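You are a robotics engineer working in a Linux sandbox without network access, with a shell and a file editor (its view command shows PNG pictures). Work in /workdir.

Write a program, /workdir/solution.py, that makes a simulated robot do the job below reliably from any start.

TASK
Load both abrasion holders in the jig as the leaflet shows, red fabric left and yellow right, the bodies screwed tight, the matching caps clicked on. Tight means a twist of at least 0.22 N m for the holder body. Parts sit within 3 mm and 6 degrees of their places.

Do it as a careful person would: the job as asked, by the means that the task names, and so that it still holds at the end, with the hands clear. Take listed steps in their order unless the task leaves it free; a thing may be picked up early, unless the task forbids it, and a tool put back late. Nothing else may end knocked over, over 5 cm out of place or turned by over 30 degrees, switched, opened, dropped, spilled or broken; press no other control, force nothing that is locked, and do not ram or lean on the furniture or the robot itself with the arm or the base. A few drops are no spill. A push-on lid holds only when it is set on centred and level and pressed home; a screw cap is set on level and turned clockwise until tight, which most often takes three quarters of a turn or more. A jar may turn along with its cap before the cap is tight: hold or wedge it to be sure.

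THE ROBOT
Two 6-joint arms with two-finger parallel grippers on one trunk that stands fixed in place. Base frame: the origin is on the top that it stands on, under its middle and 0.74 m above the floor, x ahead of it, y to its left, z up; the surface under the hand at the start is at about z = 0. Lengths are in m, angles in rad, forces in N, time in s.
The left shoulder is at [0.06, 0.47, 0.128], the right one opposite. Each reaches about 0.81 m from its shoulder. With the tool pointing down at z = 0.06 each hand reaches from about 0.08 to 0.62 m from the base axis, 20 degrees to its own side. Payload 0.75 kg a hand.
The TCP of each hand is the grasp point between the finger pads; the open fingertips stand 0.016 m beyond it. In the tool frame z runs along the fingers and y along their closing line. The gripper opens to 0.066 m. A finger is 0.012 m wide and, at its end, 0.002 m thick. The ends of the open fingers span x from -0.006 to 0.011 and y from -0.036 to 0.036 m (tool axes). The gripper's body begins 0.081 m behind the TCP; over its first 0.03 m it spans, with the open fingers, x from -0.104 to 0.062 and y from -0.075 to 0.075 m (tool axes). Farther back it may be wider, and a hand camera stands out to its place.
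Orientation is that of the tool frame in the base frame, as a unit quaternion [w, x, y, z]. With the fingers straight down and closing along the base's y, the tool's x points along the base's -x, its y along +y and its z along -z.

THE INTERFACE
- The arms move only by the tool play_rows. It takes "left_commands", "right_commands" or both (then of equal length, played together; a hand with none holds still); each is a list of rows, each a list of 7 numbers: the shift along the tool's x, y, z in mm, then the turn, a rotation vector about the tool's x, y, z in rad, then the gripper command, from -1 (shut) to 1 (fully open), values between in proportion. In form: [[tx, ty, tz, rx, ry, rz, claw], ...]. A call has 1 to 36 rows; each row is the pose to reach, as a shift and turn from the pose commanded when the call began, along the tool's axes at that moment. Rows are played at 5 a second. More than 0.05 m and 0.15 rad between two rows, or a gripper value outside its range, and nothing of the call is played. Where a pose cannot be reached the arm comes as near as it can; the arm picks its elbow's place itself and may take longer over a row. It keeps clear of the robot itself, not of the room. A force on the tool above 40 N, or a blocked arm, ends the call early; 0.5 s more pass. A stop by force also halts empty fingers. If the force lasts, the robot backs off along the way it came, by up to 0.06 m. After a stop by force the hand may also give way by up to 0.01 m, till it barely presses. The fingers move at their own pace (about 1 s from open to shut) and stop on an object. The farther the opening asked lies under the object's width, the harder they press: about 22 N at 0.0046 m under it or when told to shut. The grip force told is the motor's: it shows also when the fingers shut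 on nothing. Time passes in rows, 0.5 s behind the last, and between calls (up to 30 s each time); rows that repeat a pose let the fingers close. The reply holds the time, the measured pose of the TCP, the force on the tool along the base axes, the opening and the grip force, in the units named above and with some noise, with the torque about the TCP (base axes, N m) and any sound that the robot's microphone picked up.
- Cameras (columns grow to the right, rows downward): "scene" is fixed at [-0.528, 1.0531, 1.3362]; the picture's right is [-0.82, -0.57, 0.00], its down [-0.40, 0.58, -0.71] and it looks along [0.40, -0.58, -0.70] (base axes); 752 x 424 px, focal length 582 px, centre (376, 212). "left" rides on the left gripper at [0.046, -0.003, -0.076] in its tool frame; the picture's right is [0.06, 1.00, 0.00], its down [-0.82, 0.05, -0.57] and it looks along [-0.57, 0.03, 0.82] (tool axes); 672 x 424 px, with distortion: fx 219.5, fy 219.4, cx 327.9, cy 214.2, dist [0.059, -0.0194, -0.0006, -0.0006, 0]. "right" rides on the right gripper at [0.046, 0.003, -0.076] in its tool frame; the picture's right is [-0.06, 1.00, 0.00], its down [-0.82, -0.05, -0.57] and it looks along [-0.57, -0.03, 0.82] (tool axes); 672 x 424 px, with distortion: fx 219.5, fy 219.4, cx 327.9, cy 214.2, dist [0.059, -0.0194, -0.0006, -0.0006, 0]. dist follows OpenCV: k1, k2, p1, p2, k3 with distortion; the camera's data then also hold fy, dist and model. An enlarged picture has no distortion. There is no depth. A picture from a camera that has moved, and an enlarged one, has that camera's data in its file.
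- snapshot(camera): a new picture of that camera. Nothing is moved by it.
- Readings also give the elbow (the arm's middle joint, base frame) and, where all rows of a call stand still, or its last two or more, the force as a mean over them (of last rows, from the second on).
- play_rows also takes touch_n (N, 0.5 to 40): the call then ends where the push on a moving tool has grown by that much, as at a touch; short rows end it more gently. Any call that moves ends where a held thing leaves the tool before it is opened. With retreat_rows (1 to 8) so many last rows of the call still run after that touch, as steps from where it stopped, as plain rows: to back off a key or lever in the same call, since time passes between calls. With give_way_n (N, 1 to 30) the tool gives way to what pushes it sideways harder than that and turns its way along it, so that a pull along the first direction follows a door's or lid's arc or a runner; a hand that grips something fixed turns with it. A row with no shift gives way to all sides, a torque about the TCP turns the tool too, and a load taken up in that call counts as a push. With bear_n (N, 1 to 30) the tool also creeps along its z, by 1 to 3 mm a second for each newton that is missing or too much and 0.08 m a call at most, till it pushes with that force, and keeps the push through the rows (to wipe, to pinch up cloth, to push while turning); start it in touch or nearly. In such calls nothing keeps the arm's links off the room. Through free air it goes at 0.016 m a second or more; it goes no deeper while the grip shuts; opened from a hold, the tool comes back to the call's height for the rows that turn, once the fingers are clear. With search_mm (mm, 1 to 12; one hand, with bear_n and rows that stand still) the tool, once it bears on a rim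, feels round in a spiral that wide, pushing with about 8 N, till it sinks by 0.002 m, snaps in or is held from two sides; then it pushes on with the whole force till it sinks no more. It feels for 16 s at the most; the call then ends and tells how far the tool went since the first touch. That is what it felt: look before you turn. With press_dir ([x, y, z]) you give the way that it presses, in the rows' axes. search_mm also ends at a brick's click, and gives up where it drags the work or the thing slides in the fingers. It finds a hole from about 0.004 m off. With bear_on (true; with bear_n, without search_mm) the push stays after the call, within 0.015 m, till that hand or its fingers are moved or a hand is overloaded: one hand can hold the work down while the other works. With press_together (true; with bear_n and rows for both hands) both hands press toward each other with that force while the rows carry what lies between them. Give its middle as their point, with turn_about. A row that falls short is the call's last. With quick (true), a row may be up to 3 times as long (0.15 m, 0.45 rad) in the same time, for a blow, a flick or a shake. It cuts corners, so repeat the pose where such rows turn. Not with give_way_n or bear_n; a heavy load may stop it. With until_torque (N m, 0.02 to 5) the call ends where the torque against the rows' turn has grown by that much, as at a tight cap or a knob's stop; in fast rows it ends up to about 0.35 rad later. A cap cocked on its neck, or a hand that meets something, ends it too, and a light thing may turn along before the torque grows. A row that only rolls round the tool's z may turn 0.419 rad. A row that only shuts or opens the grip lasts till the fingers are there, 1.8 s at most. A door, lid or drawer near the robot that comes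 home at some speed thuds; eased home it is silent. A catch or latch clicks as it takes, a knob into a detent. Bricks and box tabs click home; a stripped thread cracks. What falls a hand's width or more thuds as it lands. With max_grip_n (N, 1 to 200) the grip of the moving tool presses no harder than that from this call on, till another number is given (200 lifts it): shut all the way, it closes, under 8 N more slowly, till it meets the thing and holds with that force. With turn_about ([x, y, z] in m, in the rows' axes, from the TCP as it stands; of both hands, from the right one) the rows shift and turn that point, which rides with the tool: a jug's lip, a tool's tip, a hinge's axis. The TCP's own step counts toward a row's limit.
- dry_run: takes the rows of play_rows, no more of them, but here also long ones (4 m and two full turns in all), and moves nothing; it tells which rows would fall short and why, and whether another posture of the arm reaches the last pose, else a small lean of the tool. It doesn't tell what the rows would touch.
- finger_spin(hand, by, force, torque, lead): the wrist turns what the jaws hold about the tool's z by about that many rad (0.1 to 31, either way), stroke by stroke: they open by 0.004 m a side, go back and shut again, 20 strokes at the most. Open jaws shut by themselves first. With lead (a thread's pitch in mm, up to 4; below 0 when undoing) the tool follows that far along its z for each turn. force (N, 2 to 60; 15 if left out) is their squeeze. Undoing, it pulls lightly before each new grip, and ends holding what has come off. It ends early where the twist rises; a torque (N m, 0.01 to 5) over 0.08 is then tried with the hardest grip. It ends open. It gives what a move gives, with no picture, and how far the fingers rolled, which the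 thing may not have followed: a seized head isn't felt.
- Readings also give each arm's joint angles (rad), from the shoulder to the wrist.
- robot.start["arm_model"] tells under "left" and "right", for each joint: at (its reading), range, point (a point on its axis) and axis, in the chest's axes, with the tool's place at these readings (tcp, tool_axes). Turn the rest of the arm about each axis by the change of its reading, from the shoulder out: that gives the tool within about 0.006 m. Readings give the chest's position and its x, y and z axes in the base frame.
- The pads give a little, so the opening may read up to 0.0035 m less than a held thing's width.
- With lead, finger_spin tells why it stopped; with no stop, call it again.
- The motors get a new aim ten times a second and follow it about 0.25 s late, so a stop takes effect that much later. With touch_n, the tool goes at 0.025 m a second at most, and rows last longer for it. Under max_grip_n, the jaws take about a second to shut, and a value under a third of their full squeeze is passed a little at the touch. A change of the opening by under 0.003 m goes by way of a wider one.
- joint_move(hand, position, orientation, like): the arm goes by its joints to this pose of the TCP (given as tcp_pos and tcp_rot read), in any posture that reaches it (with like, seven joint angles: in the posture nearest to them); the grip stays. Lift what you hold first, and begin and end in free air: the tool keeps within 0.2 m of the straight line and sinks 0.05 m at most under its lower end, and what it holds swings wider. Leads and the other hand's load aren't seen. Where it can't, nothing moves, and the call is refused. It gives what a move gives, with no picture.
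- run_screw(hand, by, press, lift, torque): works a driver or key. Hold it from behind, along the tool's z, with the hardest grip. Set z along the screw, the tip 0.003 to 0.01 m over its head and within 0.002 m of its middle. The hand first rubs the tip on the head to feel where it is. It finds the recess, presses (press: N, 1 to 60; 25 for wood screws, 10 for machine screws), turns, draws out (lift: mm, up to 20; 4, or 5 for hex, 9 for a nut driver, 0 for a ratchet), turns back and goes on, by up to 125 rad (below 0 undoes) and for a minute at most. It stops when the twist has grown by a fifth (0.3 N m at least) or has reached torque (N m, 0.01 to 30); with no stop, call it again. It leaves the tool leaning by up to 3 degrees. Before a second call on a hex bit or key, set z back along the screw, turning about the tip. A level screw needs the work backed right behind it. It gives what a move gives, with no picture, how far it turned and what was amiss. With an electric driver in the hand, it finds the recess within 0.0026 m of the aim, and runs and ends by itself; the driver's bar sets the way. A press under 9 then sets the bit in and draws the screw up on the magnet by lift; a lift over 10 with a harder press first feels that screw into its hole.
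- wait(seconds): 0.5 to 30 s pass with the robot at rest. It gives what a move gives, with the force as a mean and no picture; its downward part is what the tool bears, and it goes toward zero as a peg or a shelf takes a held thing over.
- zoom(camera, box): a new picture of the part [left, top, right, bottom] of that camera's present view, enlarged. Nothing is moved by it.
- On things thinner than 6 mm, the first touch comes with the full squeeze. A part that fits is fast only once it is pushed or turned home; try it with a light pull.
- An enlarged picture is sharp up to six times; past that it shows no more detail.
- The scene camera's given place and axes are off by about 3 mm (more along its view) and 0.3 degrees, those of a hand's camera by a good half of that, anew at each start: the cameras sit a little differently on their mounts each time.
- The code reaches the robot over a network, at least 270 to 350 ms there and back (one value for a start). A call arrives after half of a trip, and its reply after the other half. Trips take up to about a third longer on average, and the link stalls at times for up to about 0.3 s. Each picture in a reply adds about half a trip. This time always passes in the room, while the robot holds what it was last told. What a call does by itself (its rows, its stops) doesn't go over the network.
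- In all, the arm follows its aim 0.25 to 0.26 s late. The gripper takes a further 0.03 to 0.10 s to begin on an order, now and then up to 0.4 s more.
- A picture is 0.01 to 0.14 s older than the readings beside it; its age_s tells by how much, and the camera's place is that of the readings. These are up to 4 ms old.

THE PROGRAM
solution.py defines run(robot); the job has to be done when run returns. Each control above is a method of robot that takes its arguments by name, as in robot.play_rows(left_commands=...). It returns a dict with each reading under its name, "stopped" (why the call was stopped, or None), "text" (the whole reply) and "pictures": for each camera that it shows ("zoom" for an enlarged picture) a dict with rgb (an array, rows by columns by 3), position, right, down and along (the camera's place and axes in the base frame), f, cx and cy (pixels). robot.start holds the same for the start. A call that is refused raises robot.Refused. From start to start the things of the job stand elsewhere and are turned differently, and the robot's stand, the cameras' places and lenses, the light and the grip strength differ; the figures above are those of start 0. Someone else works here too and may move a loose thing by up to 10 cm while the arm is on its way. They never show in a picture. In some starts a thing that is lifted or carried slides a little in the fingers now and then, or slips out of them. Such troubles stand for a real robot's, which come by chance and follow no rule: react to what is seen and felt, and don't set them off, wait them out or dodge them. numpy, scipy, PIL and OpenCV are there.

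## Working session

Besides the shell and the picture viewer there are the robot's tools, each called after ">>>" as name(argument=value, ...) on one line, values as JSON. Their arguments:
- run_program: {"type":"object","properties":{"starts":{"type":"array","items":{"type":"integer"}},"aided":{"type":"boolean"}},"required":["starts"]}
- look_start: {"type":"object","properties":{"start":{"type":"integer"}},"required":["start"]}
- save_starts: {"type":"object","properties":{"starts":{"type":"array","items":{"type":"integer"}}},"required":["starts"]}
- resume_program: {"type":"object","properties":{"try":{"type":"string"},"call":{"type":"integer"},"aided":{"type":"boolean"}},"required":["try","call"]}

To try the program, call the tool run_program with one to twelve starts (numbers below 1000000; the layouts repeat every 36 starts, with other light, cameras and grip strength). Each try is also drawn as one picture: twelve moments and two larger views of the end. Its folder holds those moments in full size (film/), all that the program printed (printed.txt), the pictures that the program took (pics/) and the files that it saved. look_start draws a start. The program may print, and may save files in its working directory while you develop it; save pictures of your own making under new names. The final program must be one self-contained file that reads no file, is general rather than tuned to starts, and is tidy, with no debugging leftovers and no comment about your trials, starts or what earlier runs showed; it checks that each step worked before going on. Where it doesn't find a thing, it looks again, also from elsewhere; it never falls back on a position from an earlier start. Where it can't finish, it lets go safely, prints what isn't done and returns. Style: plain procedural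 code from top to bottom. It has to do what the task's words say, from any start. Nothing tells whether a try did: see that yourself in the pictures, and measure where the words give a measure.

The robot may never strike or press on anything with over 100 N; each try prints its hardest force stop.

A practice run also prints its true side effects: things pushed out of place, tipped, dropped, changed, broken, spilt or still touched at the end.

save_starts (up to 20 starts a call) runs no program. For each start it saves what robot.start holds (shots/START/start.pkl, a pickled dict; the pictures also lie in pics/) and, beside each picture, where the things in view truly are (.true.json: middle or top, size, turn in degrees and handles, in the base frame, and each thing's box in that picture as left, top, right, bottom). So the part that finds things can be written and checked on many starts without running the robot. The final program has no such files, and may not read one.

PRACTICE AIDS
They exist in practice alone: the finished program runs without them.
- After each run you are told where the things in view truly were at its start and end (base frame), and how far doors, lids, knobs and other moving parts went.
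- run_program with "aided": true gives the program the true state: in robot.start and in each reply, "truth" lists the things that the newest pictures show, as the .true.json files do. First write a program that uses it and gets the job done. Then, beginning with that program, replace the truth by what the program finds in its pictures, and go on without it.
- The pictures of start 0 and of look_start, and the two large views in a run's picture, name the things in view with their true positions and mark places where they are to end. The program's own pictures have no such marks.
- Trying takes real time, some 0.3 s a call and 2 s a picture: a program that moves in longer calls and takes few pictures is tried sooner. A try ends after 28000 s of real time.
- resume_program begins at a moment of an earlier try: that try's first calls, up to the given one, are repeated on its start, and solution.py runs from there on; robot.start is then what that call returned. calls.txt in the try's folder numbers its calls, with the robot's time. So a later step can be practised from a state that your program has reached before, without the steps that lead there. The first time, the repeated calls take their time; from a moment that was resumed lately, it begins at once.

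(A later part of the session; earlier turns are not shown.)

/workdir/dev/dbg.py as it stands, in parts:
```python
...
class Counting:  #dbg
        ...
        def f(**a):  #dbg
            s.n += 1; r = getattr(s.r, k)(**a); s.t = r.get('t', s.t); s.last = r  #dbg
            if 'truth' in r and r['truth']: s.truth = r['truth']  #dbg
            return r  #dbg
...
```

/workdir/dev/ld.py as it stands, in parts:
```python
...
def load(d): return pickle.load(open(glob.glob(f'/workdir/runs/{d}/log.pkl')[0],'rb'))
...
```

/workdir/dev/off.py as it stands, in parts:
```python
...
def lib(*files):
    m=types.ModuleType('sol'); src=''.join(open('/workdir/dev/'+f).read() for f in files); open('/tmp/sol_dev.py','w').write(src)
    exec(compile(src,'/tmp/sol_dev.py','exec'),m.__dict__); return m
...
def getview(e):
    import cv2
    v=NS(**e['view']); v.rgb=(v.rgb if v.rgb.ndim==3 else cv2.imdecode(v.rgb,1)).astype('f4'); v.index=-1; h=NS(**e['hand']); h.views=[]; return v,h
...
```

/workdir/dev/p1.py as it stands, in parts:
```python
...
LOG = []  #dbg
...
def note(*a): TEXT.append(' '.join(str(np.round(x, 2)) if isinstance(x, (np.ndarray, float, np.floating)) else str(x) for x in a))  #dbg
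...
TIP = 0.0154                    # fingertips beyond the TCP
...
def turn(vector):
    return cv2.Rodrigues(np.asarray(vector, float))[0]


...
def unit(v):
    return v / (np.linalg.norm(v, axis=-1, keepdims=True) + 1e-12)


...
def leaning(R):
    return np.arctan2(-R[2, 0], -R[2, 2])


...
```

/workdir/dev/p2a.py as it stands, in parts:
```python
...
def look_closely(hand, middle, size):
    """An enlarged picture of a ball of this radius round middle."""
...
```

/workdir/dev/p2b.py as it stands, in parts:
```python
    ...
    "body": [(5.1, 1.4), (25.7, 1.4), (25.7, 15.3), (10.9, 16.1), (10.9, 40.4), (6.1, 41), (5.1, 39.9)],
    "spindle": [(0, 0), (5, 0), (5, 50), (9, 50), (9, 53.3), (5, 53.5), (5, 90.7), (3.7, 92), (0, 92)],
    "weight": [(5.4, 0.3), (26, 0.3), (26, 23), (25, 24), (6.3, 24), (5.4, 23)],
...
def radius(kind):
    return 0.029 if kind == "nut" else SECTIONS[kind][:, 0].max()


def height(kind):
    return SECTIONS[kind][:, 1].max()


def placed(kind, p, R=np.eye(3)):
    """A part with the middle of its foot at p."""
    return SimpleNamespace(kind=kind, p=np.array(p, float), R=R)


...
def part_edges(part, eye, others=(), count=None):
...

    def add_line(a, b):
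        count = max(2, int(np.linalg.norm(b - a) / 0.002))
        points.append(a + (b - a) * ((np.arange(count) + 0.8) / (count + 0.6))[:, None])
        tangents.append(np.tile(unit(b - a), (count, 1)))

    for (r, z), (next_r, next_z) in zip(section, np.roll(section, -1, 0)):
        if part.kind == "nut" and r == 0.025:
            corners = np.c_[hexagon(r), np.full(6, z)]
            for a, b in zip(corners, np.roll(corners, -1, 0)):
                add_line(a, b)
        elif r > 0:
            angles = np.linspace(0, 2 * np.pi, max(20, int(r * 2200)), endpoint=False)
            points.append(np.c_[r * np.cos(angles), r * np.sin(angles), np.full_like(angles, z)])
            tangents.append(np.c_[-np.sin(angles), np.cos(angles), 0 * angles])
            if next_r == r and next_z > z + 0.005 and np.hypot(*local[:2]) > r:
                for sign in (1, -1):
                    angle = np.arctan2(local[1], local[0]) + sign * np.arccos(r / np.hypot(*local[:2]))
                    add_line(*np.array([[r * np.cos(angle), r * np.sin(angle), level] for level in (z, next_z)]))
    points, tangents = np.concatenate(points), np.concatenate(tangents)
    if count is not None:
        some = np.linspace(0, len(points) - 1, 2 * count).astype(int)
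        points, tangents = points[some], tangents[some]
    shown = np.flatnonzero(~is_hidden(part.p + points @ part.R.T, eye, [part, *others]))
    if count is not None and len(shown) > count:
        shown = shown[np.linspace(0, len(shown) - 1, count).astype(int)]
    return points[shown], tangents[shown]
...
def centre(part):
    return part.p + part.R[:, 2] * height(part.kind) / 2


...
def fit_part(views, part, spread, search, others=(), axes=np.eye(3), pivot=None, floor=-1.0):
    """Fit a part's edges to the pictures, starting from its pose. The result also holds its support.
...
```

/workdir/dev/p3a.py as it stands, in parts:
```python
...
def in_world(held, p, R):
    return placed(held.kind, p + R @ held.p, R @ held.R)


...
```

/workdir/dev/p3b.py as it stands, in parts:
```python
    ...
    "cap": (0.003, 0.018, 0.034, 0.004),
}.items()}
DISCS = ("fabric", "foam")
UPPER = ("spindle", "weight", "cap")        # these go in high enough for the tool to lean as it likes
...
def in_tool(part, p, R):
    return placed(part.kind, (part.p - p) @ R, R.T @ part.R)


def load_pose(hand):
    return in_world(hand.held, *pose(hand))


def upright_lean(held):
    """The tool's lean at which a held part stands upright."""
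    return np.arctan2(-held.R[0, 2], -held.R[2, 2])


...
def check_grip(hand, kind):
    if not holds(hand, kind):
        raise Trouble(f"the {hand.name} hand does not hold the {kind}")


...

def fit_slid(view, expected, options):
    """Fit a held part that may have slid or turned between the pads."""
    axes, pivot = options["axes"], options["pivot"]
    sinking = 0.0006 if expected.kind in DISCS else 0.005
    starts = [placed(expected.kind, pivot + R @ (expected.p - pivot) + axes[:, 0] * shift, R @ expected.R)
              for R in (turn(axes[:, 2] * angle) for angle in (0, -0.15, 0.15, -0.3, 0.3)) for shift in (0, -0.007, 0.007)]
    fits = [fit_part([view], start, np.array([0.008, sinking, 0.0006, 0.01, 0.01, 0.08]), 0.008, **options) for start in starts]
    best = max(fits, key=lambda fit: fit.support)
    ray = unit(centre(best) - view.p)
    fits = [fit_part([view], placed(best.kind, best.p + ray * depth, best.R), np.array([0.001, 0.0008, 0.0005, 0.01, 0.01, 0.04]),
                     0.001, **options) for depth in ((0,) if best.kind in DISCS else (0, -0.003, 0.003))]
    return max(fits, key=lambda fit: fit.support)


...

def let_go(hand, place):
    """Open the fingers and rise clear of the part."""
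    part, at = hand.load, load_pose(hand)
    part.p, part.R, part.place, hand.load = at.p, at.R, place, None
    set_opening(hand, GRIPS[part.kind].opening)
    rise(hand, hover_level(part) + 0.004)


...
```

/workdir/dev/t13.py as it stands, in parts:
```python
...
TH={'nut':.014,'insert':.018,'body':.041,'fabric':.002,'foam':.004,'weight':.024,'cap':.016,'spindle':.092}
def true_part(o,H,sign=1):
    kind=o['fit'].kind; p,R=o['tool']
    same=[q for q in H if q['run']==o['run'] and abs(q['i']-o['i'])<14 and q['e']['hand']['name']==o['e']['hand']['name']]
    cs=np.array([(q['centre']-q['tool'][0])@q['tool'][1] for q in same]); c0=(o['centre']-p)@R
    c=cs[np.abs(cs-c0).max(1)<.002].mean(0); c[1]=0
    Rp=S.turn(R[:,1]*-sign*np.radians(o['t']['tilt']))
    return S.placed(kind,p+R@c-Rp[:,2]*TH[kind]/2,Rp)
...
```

```bash
cd /workdir/dev; python - <<'EOF'
p='/workdir/dev/p2b.py'; s=open(p).read()
a=s.index('    "spindle": [(0, 0)'); b=s.index("}.items()}\nRASTERS")
s=s[:a]+'''    "spindle": [(0, 0), (4.95, 0), (4.95, 49.5), (8.9, 49.5), (8.9, 53), (4.9, 54.3), (4.9, 90.4), (3.8, 92.2), (0, 92.2)],
    "weight": [(5.35, 0.9), (25.85, 0.9), (25.85, 22.5), (24.85, 23.6), (6.35, 23.6), (5.35, 22.5)],
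    "cap": [(0, 0.1), (8.85, 0.1), (8.85, 14.2), (7.85, 15.9), (0, 15.9)],
'''+s[b:]
s=s.replace('''    def add_line(a, b):
        count = max(2, int(np.linalg.norm(b - a) / 0.002))''','''    def add_line(a, b, spacing):
        count = max(3, int(np.linalg.norm(b - a) / spacing))''').replace("                add_line(a, b)\n","                add_line(a, b, 0.002)\n").replace("for level in (z, next_z)]))","for level in (z, next_z)]), 0.004)").replace("max(20, int(r * 2200))","max(32, int(r * 2200))")
open(p,'w').write(s)
p='/workdir/dev/p3b.py'; s=open(p).read()
a=s.index("def fit_slid("); b=s.index("def let_go(")
s=s[:a]+'''def fit_load(view, gripped):
    """Fit a held part as it was gripped or, if the picture speaks clearly against that, as slid or turned between the pads."""
    (p, R), kind = view.tool, gripped.kind
    expected, pivot = in_world(gripped, p, R), p + R[:, 2] * TIP

    def fit(start, spread, search):
        seen = fit_part([view], start, np.array(spread), search, axes=R[:, [0, 2, 1]], pivot=pivot)
        change = placed(kind, seen.p, seen.R @ expected.R.T)
        seen.shift = np.linalg.norm(seen.p + change.R @ (pivot - expected.p) - pivot)
        seen.merit = seen.support - 6 * seen.shift - 0.3 * np.linalg.norm(seen.R[:, 2] - expected.R[:, 2])
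        return seen

    def best(fits):
        return max(fits, key=lambda seen: seen.merit)

    def moved(shift, angle):
        about = turn(R[:, 1] * angle)
        return placed(kind, pivot + about @ (expected.p - pivot) + R[:, 0] * shift, about @ expected.R)

    swings = (0, -0.04, 0.04, -0.08, 0.08) if kind == "spindle" else (0,)
    close = best(fit(moved(0, angle), [0.0015, 0.0006, 0.0006, 0.01, 0.01, 0.02], 0.003) for angle in swings)
    if close.support > 0.68:
        return close
    sinking = 0.0006 if kind in DISCS else 0.005
    slid = best(fit(moved(shift, angle), [0.008, sinking, 0.0006, 0.01, 0.01, 0.08], 0.008)
                for angle in (0, -0.12, 0.12, -0.27, 0.27) for shift in (0, -0.007, 0.007))
    ray = unit(centre(slid) - view.p)
    slid = best(fit(placed(kind, slid.p + ray * depth, slid.R), [0.001, 0.0008, 0.0005, 0.01, 0.01, 0.04], 0.001)
                for depth in ((0,) if kind in DISCS else (0, -0.003, 0.003, -0.006, 0.006)))
    note('   slid?', close.support, slid.support, (centre(slid) - centre(expected)) @ R * 1000, upright_lean(in_tool(slid, p, R)) - upright_lean(gripped))  #dbg
    return slid if slid.merit > close.merit + 0.05 else close


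def measure_load(hand):
    """Find how the part sits in the fingers. Returns whether it shows there."""
    kind = hand.held.kind
    check_grip(hand, kind)
    view = look_closely(hand, centre(load_pose(hand)), np.hypot(radius(kind), height(kind) / 3))
    seen = fit_load(view, hand.gripped)
    note('   held', view.index, kind, seen.support, (centre(seen) - centre(in_world(hand.gripped, *view.tool))) @ view.tool[1] * 1000, upright_lean(in_tool(seen, *view.tool)))  #dbg
    LOG[view.index].update(held=seen, gripped=hand.gripped)  #dbg
    if seen.support > 0.4:
        hand.held = in_tool(seen, *view.tool)
        hand.gripped = hand.held if seen.shift > 0.003 else hand.gripped
    return seen.support > 0.4


'''+s[b:]
s=s.replace('''        change = placed(kind, seen.p, seen.R @ expected.R.T)
        seen.shift = np.linalg.norm(seen.p + change.R @ (pivot - expected.p) - pivot)
''','''        between = (pivot - expected.p) @ expected.R[:, 2]
        seen.shift = np.linalg.norm(seen.p - expected.p + (seen.R[:, 2] - expected.R[:, 2]) * between)
''')
open(p,'w').write(s)
EOF
cat > t12.py <<'EOF'
"""held benchmark: t12.py half [kinds]"""
from t13 import *
import time
S=lib('p1.py','p2a.py','p2b.py','p2c.py','p2d.py','p3a.py','p3b.py')
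HH=pickle.load(open('held.pkl','rb')); rng=np.random.default_rng(0); E={}
kinds=sys.argv[2:]
for o in HH[int(sys.argv[1])::2]:
    kind=o['fit'].kind
    if kinds and kind not in kinds: continue
    H=[q for q in HH if q['fit'].kind==kind]
    if o['t']['tilt']>8 and kind!='spindle': continue
    v,h=getview(o['e']); v.p,v.R=o['pose']; v.tool=p,R=o['tool']
    T=true_part(o,H); c=(S.centre(T)-p)@R
    if kind=='spindle' and abs(S.leaning(R))>.05: continue
    for slide in (0,1,1):
        d=rng.normal(size=3)*[.0008,0,.0006]+slide*rng.uniform(-1,1,3)*[.008,0,.0005 if kind in S.DISCS else .005]
        g=S.placed(kind,c+d+[0,0,TH[kind]/2],np.diag([-1.,1,-1]))
        if kind=='spindle': g.p[0]+=.022*np.radians(o['t']['tilt'])
        if slide: A=S.turn([0,rng.normal()*.1,0]); pv=np.array([.004,0,S.TIP]); g=S.placed(kind,pv+A@(g.p-pv),A@g.R)
        t0=time.process_time(); f=S.fit_load(v,g); dt=time.process_time()-t0
        err=(f.p-T.p)@R
        E.setdefault((kind,slide),[]).append([*err*1000,np.degrees(np.arccos(min(1,f.R[:,2]@T.R[:,2]))),f.support,dt])
for k in sorted(E):
    A=np.array(E[k]); bad=np.abs(A[:,:3]).max(1)>2.5
    print(k,len(A),'med',np.round(np.median(A,0),2),'p90',np.round(np.percentile(np.abs(A[:,:4]),90,0),1),'bad',np.round(A[bad][:,[0,2,3,4]],1).tolist(),'minsup',A[~bad,4].min().round(2))
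EOF
(python t12.py 0 > /tmp/a0.txt 2>&1 &  python t12.py 1 > /tmp/a1.txt 2>&1; wait); cat /tmp/a0.txt /tmp/a1.txt
```

```text
('body', 0) 10 med [ 0.18 -0.13  0.25  0.53  0.79  0.15] p90 [1.8 0.5 1.2 3.9] bad [[-11.3, 2.3, 30.2, 0.3]] minsup 0.77
('body', 1) 20 med [0.48 0.02 0.14 0.93 0.78 1.66] p90 [2.3 0.5 1.6 5.1] bad [[-5.8, 2.1, 38.3, 0.3], [-15.0, 10.0, 28.7, 0.4]] minsup 0.71
('cap', 0) 9 med [ 0.05 -0.12 -0.18  0.5   0.94  0.05] p90 [0.4 0.3 0.7 0.8] bad [] minsup 0.87
('cap', 1) 18 med [ 0.13 -0.15 -0.17  3.68  0.87  0.03] p90 [2.9 0.4 3.8 7.7] bad [[0.6, -3.6, 4.9, 1.0], [-2.4, 2.6, 4.1, 0.7], [-0.8, 3.0, 7.7, 0.7], [0.8, -3.6, 6.8, 1.0], [-4.2, 5.1, 5.9, 0.7], [-4.8, 4.4, 9.7, 0.7], [-0.3, 2.6, 7.8, 0.8]] minsup 0.79
('fabric', 0) 9 med [-0.08 -0.06  0.33  0.73  0.96  0.07] p90 [0.4 0.2 0.9 1.3] bad [] minsup 0.84
('fabric', 1) 18 med [-0.09 -0.04  0.58  1.46  0.95  0.47] p90 [0.4 0.2 0.9 2.3] bad [] minsup 0.84
('foam', 0) 9 med [ 0.06 -0.01  0.62  0.49  0.77  0.04] p90 [0.2 0.2 0.8 1.5] bad [] minsup 0.72
('foam', 1) 18 med [-0.04 -0.01  0.75  2.81  0.78  0.45] p90 [0.4 0.3 1.9 5.6] bad [[2.6, -1.3, 7.4, 0.8]] minsup 0.71
('insert', 0) 8 med [-0.22  0.01  0.1   0.79  0.81  0.07] p90 [0.5 0.4 0.3 1.1] bad [] minsup 0.75
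('insert', 1) 16 med [-0.21  0.01  0.21  0.87  0.8   1.19] p90 [0.5 0.5 0.4 1.5] bad [] minsup 0.75
('nut', 0) 10 med [-0.12 -0.1   0.25  0.3   0.75  0.19] p90 [0.4 0.5 0.3 0.5] bad [] minsup 0.72
('nut', 1) 20 med [-0.12 -0.12  0.19  0.35  0.75  3.52] p90 [0.4 0.5 0.3 0.8] bad [] minsup 0.72
('spindle', 0) 9 med [-0.13 -0.12 -0.3   0.24  0.75  0.29] p90 [2.  0.5 0.9 2.5] bad [[3.5, -0.8, 5.0, 0.7]] minsup 0.66
('spindle', 1) 18 med [ 0.12 -0.13 -0.26  1.53  0.75  1.31] p90 [ 9.8  0.7  5.3 14.3] bad [[7.8, 3.0, 14.3, 0.8], [7.8, 3.0, 14.4, 0.8], [-2.4, -3.5, 3.5, 0.7], [-1.1, -2.7, 1.3, 0.6], [0.5, -2.6, 0.6, 0.8], [-0.0, 6.3, 1.8, 0.8], [-21.8, -4.6, 18.3, 0.8], [14.3, -4.8, 7.9, 0.5], [-0.9, 3.6, 0.6, 0.7], [2.0, -9.0, 11.9, 0.7]] minsup 0.67
('weight', 0) 9 med [-0.24 -0.35 -0.    0.42  0.85  0.09] p90 [0.5 0.7 0.4 0.6] bad [] minsup 0.81
('weight', 1) 18 med [-0.24 -0.37 -0.01  0.42  0.85  1.45] p90 [0.5 0.7 0.4 0.6] bad [] minsup 0.81
('body', 0) 10 med [ 0.25 -0.07  0.08  0.45  0.82  0.1 ] p90 [0.4 0.6 0.5 0.7] bad [] minsup 0.78
('body', 1) 20 med [ 0.46 -0.04 -0.05  0.56  0.82  1.59] p90 [0.8 0.4 0.5 1.1] bad [] minsup 0.76
('cap', 0) 11 med [ 0.04 -0.13  0.27  0.35  0.91  0.05] p90 [0.4 0.3 0.8 1.5] bad [[-0.3, -2.7, 15.7, 0.7]] minsup 0.85
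('cap', 1) 22 med [-0.11 -0.15  0.7   2.14  0.87  0.06] p90 [2.4 0.3 4.4 8.4] bad [[2.2, -2.5, 3.9, 0.8], [0.9, -3.0, 4.9, 0.9], [-2.5, 2.6, 4.4, 0.7], [-0.1, -2.9, 16.1, 0.7], [-0.8, 3.0, 7.8, 0.7], [-4.1, 5.0, 5.8, 0.7], [0.3, -4.6, 18.4, 0.8], [3.4, -4.6, 0.6, 0.8]] minsup 0.71
('fabric', 0) 9 med [-0.06 -0.09  0.45  0.88  0.95  0.05] p90 [0.4 0.3 1.  1.6] bad [] minsup 0.87
('fabric', 1) 18 med [-0.06 -0.06  0.41  1.15  0.93  0.47] p90 [0.5 0.3 1.1 2.8] bad [] minsup 0.77
('foam', 0) 10 med [ 0.01 -0.05  0.65  0.46  0.73  0.04] p90 [0.2 0.2 0.9 1.4] bad [] minsup 0.71
('foam', 1) 20 med [-0.06 -0.06  1.29  3.83  0.79  0.46] p90 [0.6 0.4 1.7 5.5] bad [] minsup 0.7
('insert', 0) 8 med [-0.23  0.03  0.11  0.54  0.8   0.07] p90 [0.5 0.3 0.4 0.6] bad [] minsup 0.74
('insert', 1) 16 med [-0.22  0.02  0.19  0.49  0.8   1.18] p90 [0.6 0.4 0.6 1.1] bad [] minsup 0.74
('nut', 0) 9 med [-0.11 -0.04  0.26  0.33  0.75  0.19] p90 [0.4 0.5 0.4 0.4] bad [] minsup 0.72
('nut', 1) 18 med [-0.1  -0.07  0.15  0.39  0.76  3.58] p90 [0.4 0.6 0.3 0.6] bad [] minsup 0.72
('spindle', 0) 6 med [-0.25  0.2   0.32  0.44  0.78  0.33] p90 [2.1 0.4 1.7 2.8] bad [[3.4, -0.5, 5.2, 0.7]] minsup 0.7
('spindle', 1) 12 med [-0.05  0.19 -0.89  1.83  0.77  0.87] p90 [5.  0.3 5.1 5. ] bad [[-11.8, -5.2, 12.9, 0.7], [5.1, -2.3, 3.0, 0.6], [2.3, -3.3, 3.0, 0.8], [3.5, -0.5, 5.2, 0.7], [-0.2, 7.0, 2.6, 0.8]] minsup 0.68
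('weight', 0) 7 med [-0.23 -0.31 -0.02  0.38  0.85  0.1 ] p90 [0.5 0.7 0.2 0.7] bad [] minsup 0.82
('weight', 1) 14 med [-0.24 -0.31 -0.02  0.38  0.85  1.44] p90 [0.5 0.7 0.3 0.7] bad [] minsup 0.82
```

```bash
cd /workdir; ls dev runs; wc -l dev/p*.py
```

```text
dev:
G.npy
base0.py
build.py
bundle.py
cal1.py
cal2.py
cal3.py
cal4.py
dbg.py
e1.py
e2.py
e3.py
e4.py
e5.py
e5run.py
e6.py
e6run.py
e7.py
e7run.py
e8run.py
fing.py
fing2.py
held.pkl
held_a.pkl
kin0.py
lay.py
ld.py
mkheld.py
off.py
old1
old2
p1.py
p2a.py
p2b.py
p2c.py
p2d.py
p3a.py
p3b.py
prof.py
secfit.py
show.py
t1.py
t10.py
t11.py
t12.py
t13.py
t2.py
t3.py
t4.py
t5.py
t6.py
t7.py
t8.py
t9.py
undefined.py
v1.py
views.pkl
views2.pkl
vis0.py
x1.py

runs:
001_start0
003_start7
004_start7
005_start2
005_start7
006_start4
006_start7
007_start1
007_start11
007_start12
007_start17
007_start3
007_start8
008_start0
009_start0
010_start0
011_start0
012_start0
013_start0
014_start1
014_start11
015_start0
015_start12
015_start14
015_start17
015_start2
015_start3
015_start4
015_start7
016_start0
017_start0
017_start1
017_start12
017_start14
018_start0
018_start1
018_start12
018_start14
   318 dev/p1.py
   276 dev/p2a.py
   213 dev/p2b.py
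   216 dev/p2c.py
   130 dev/p2d.py
   319 dev/p3a.py
   669 dev/p3b.py
    28 dev/prof.py
  2169 total
```

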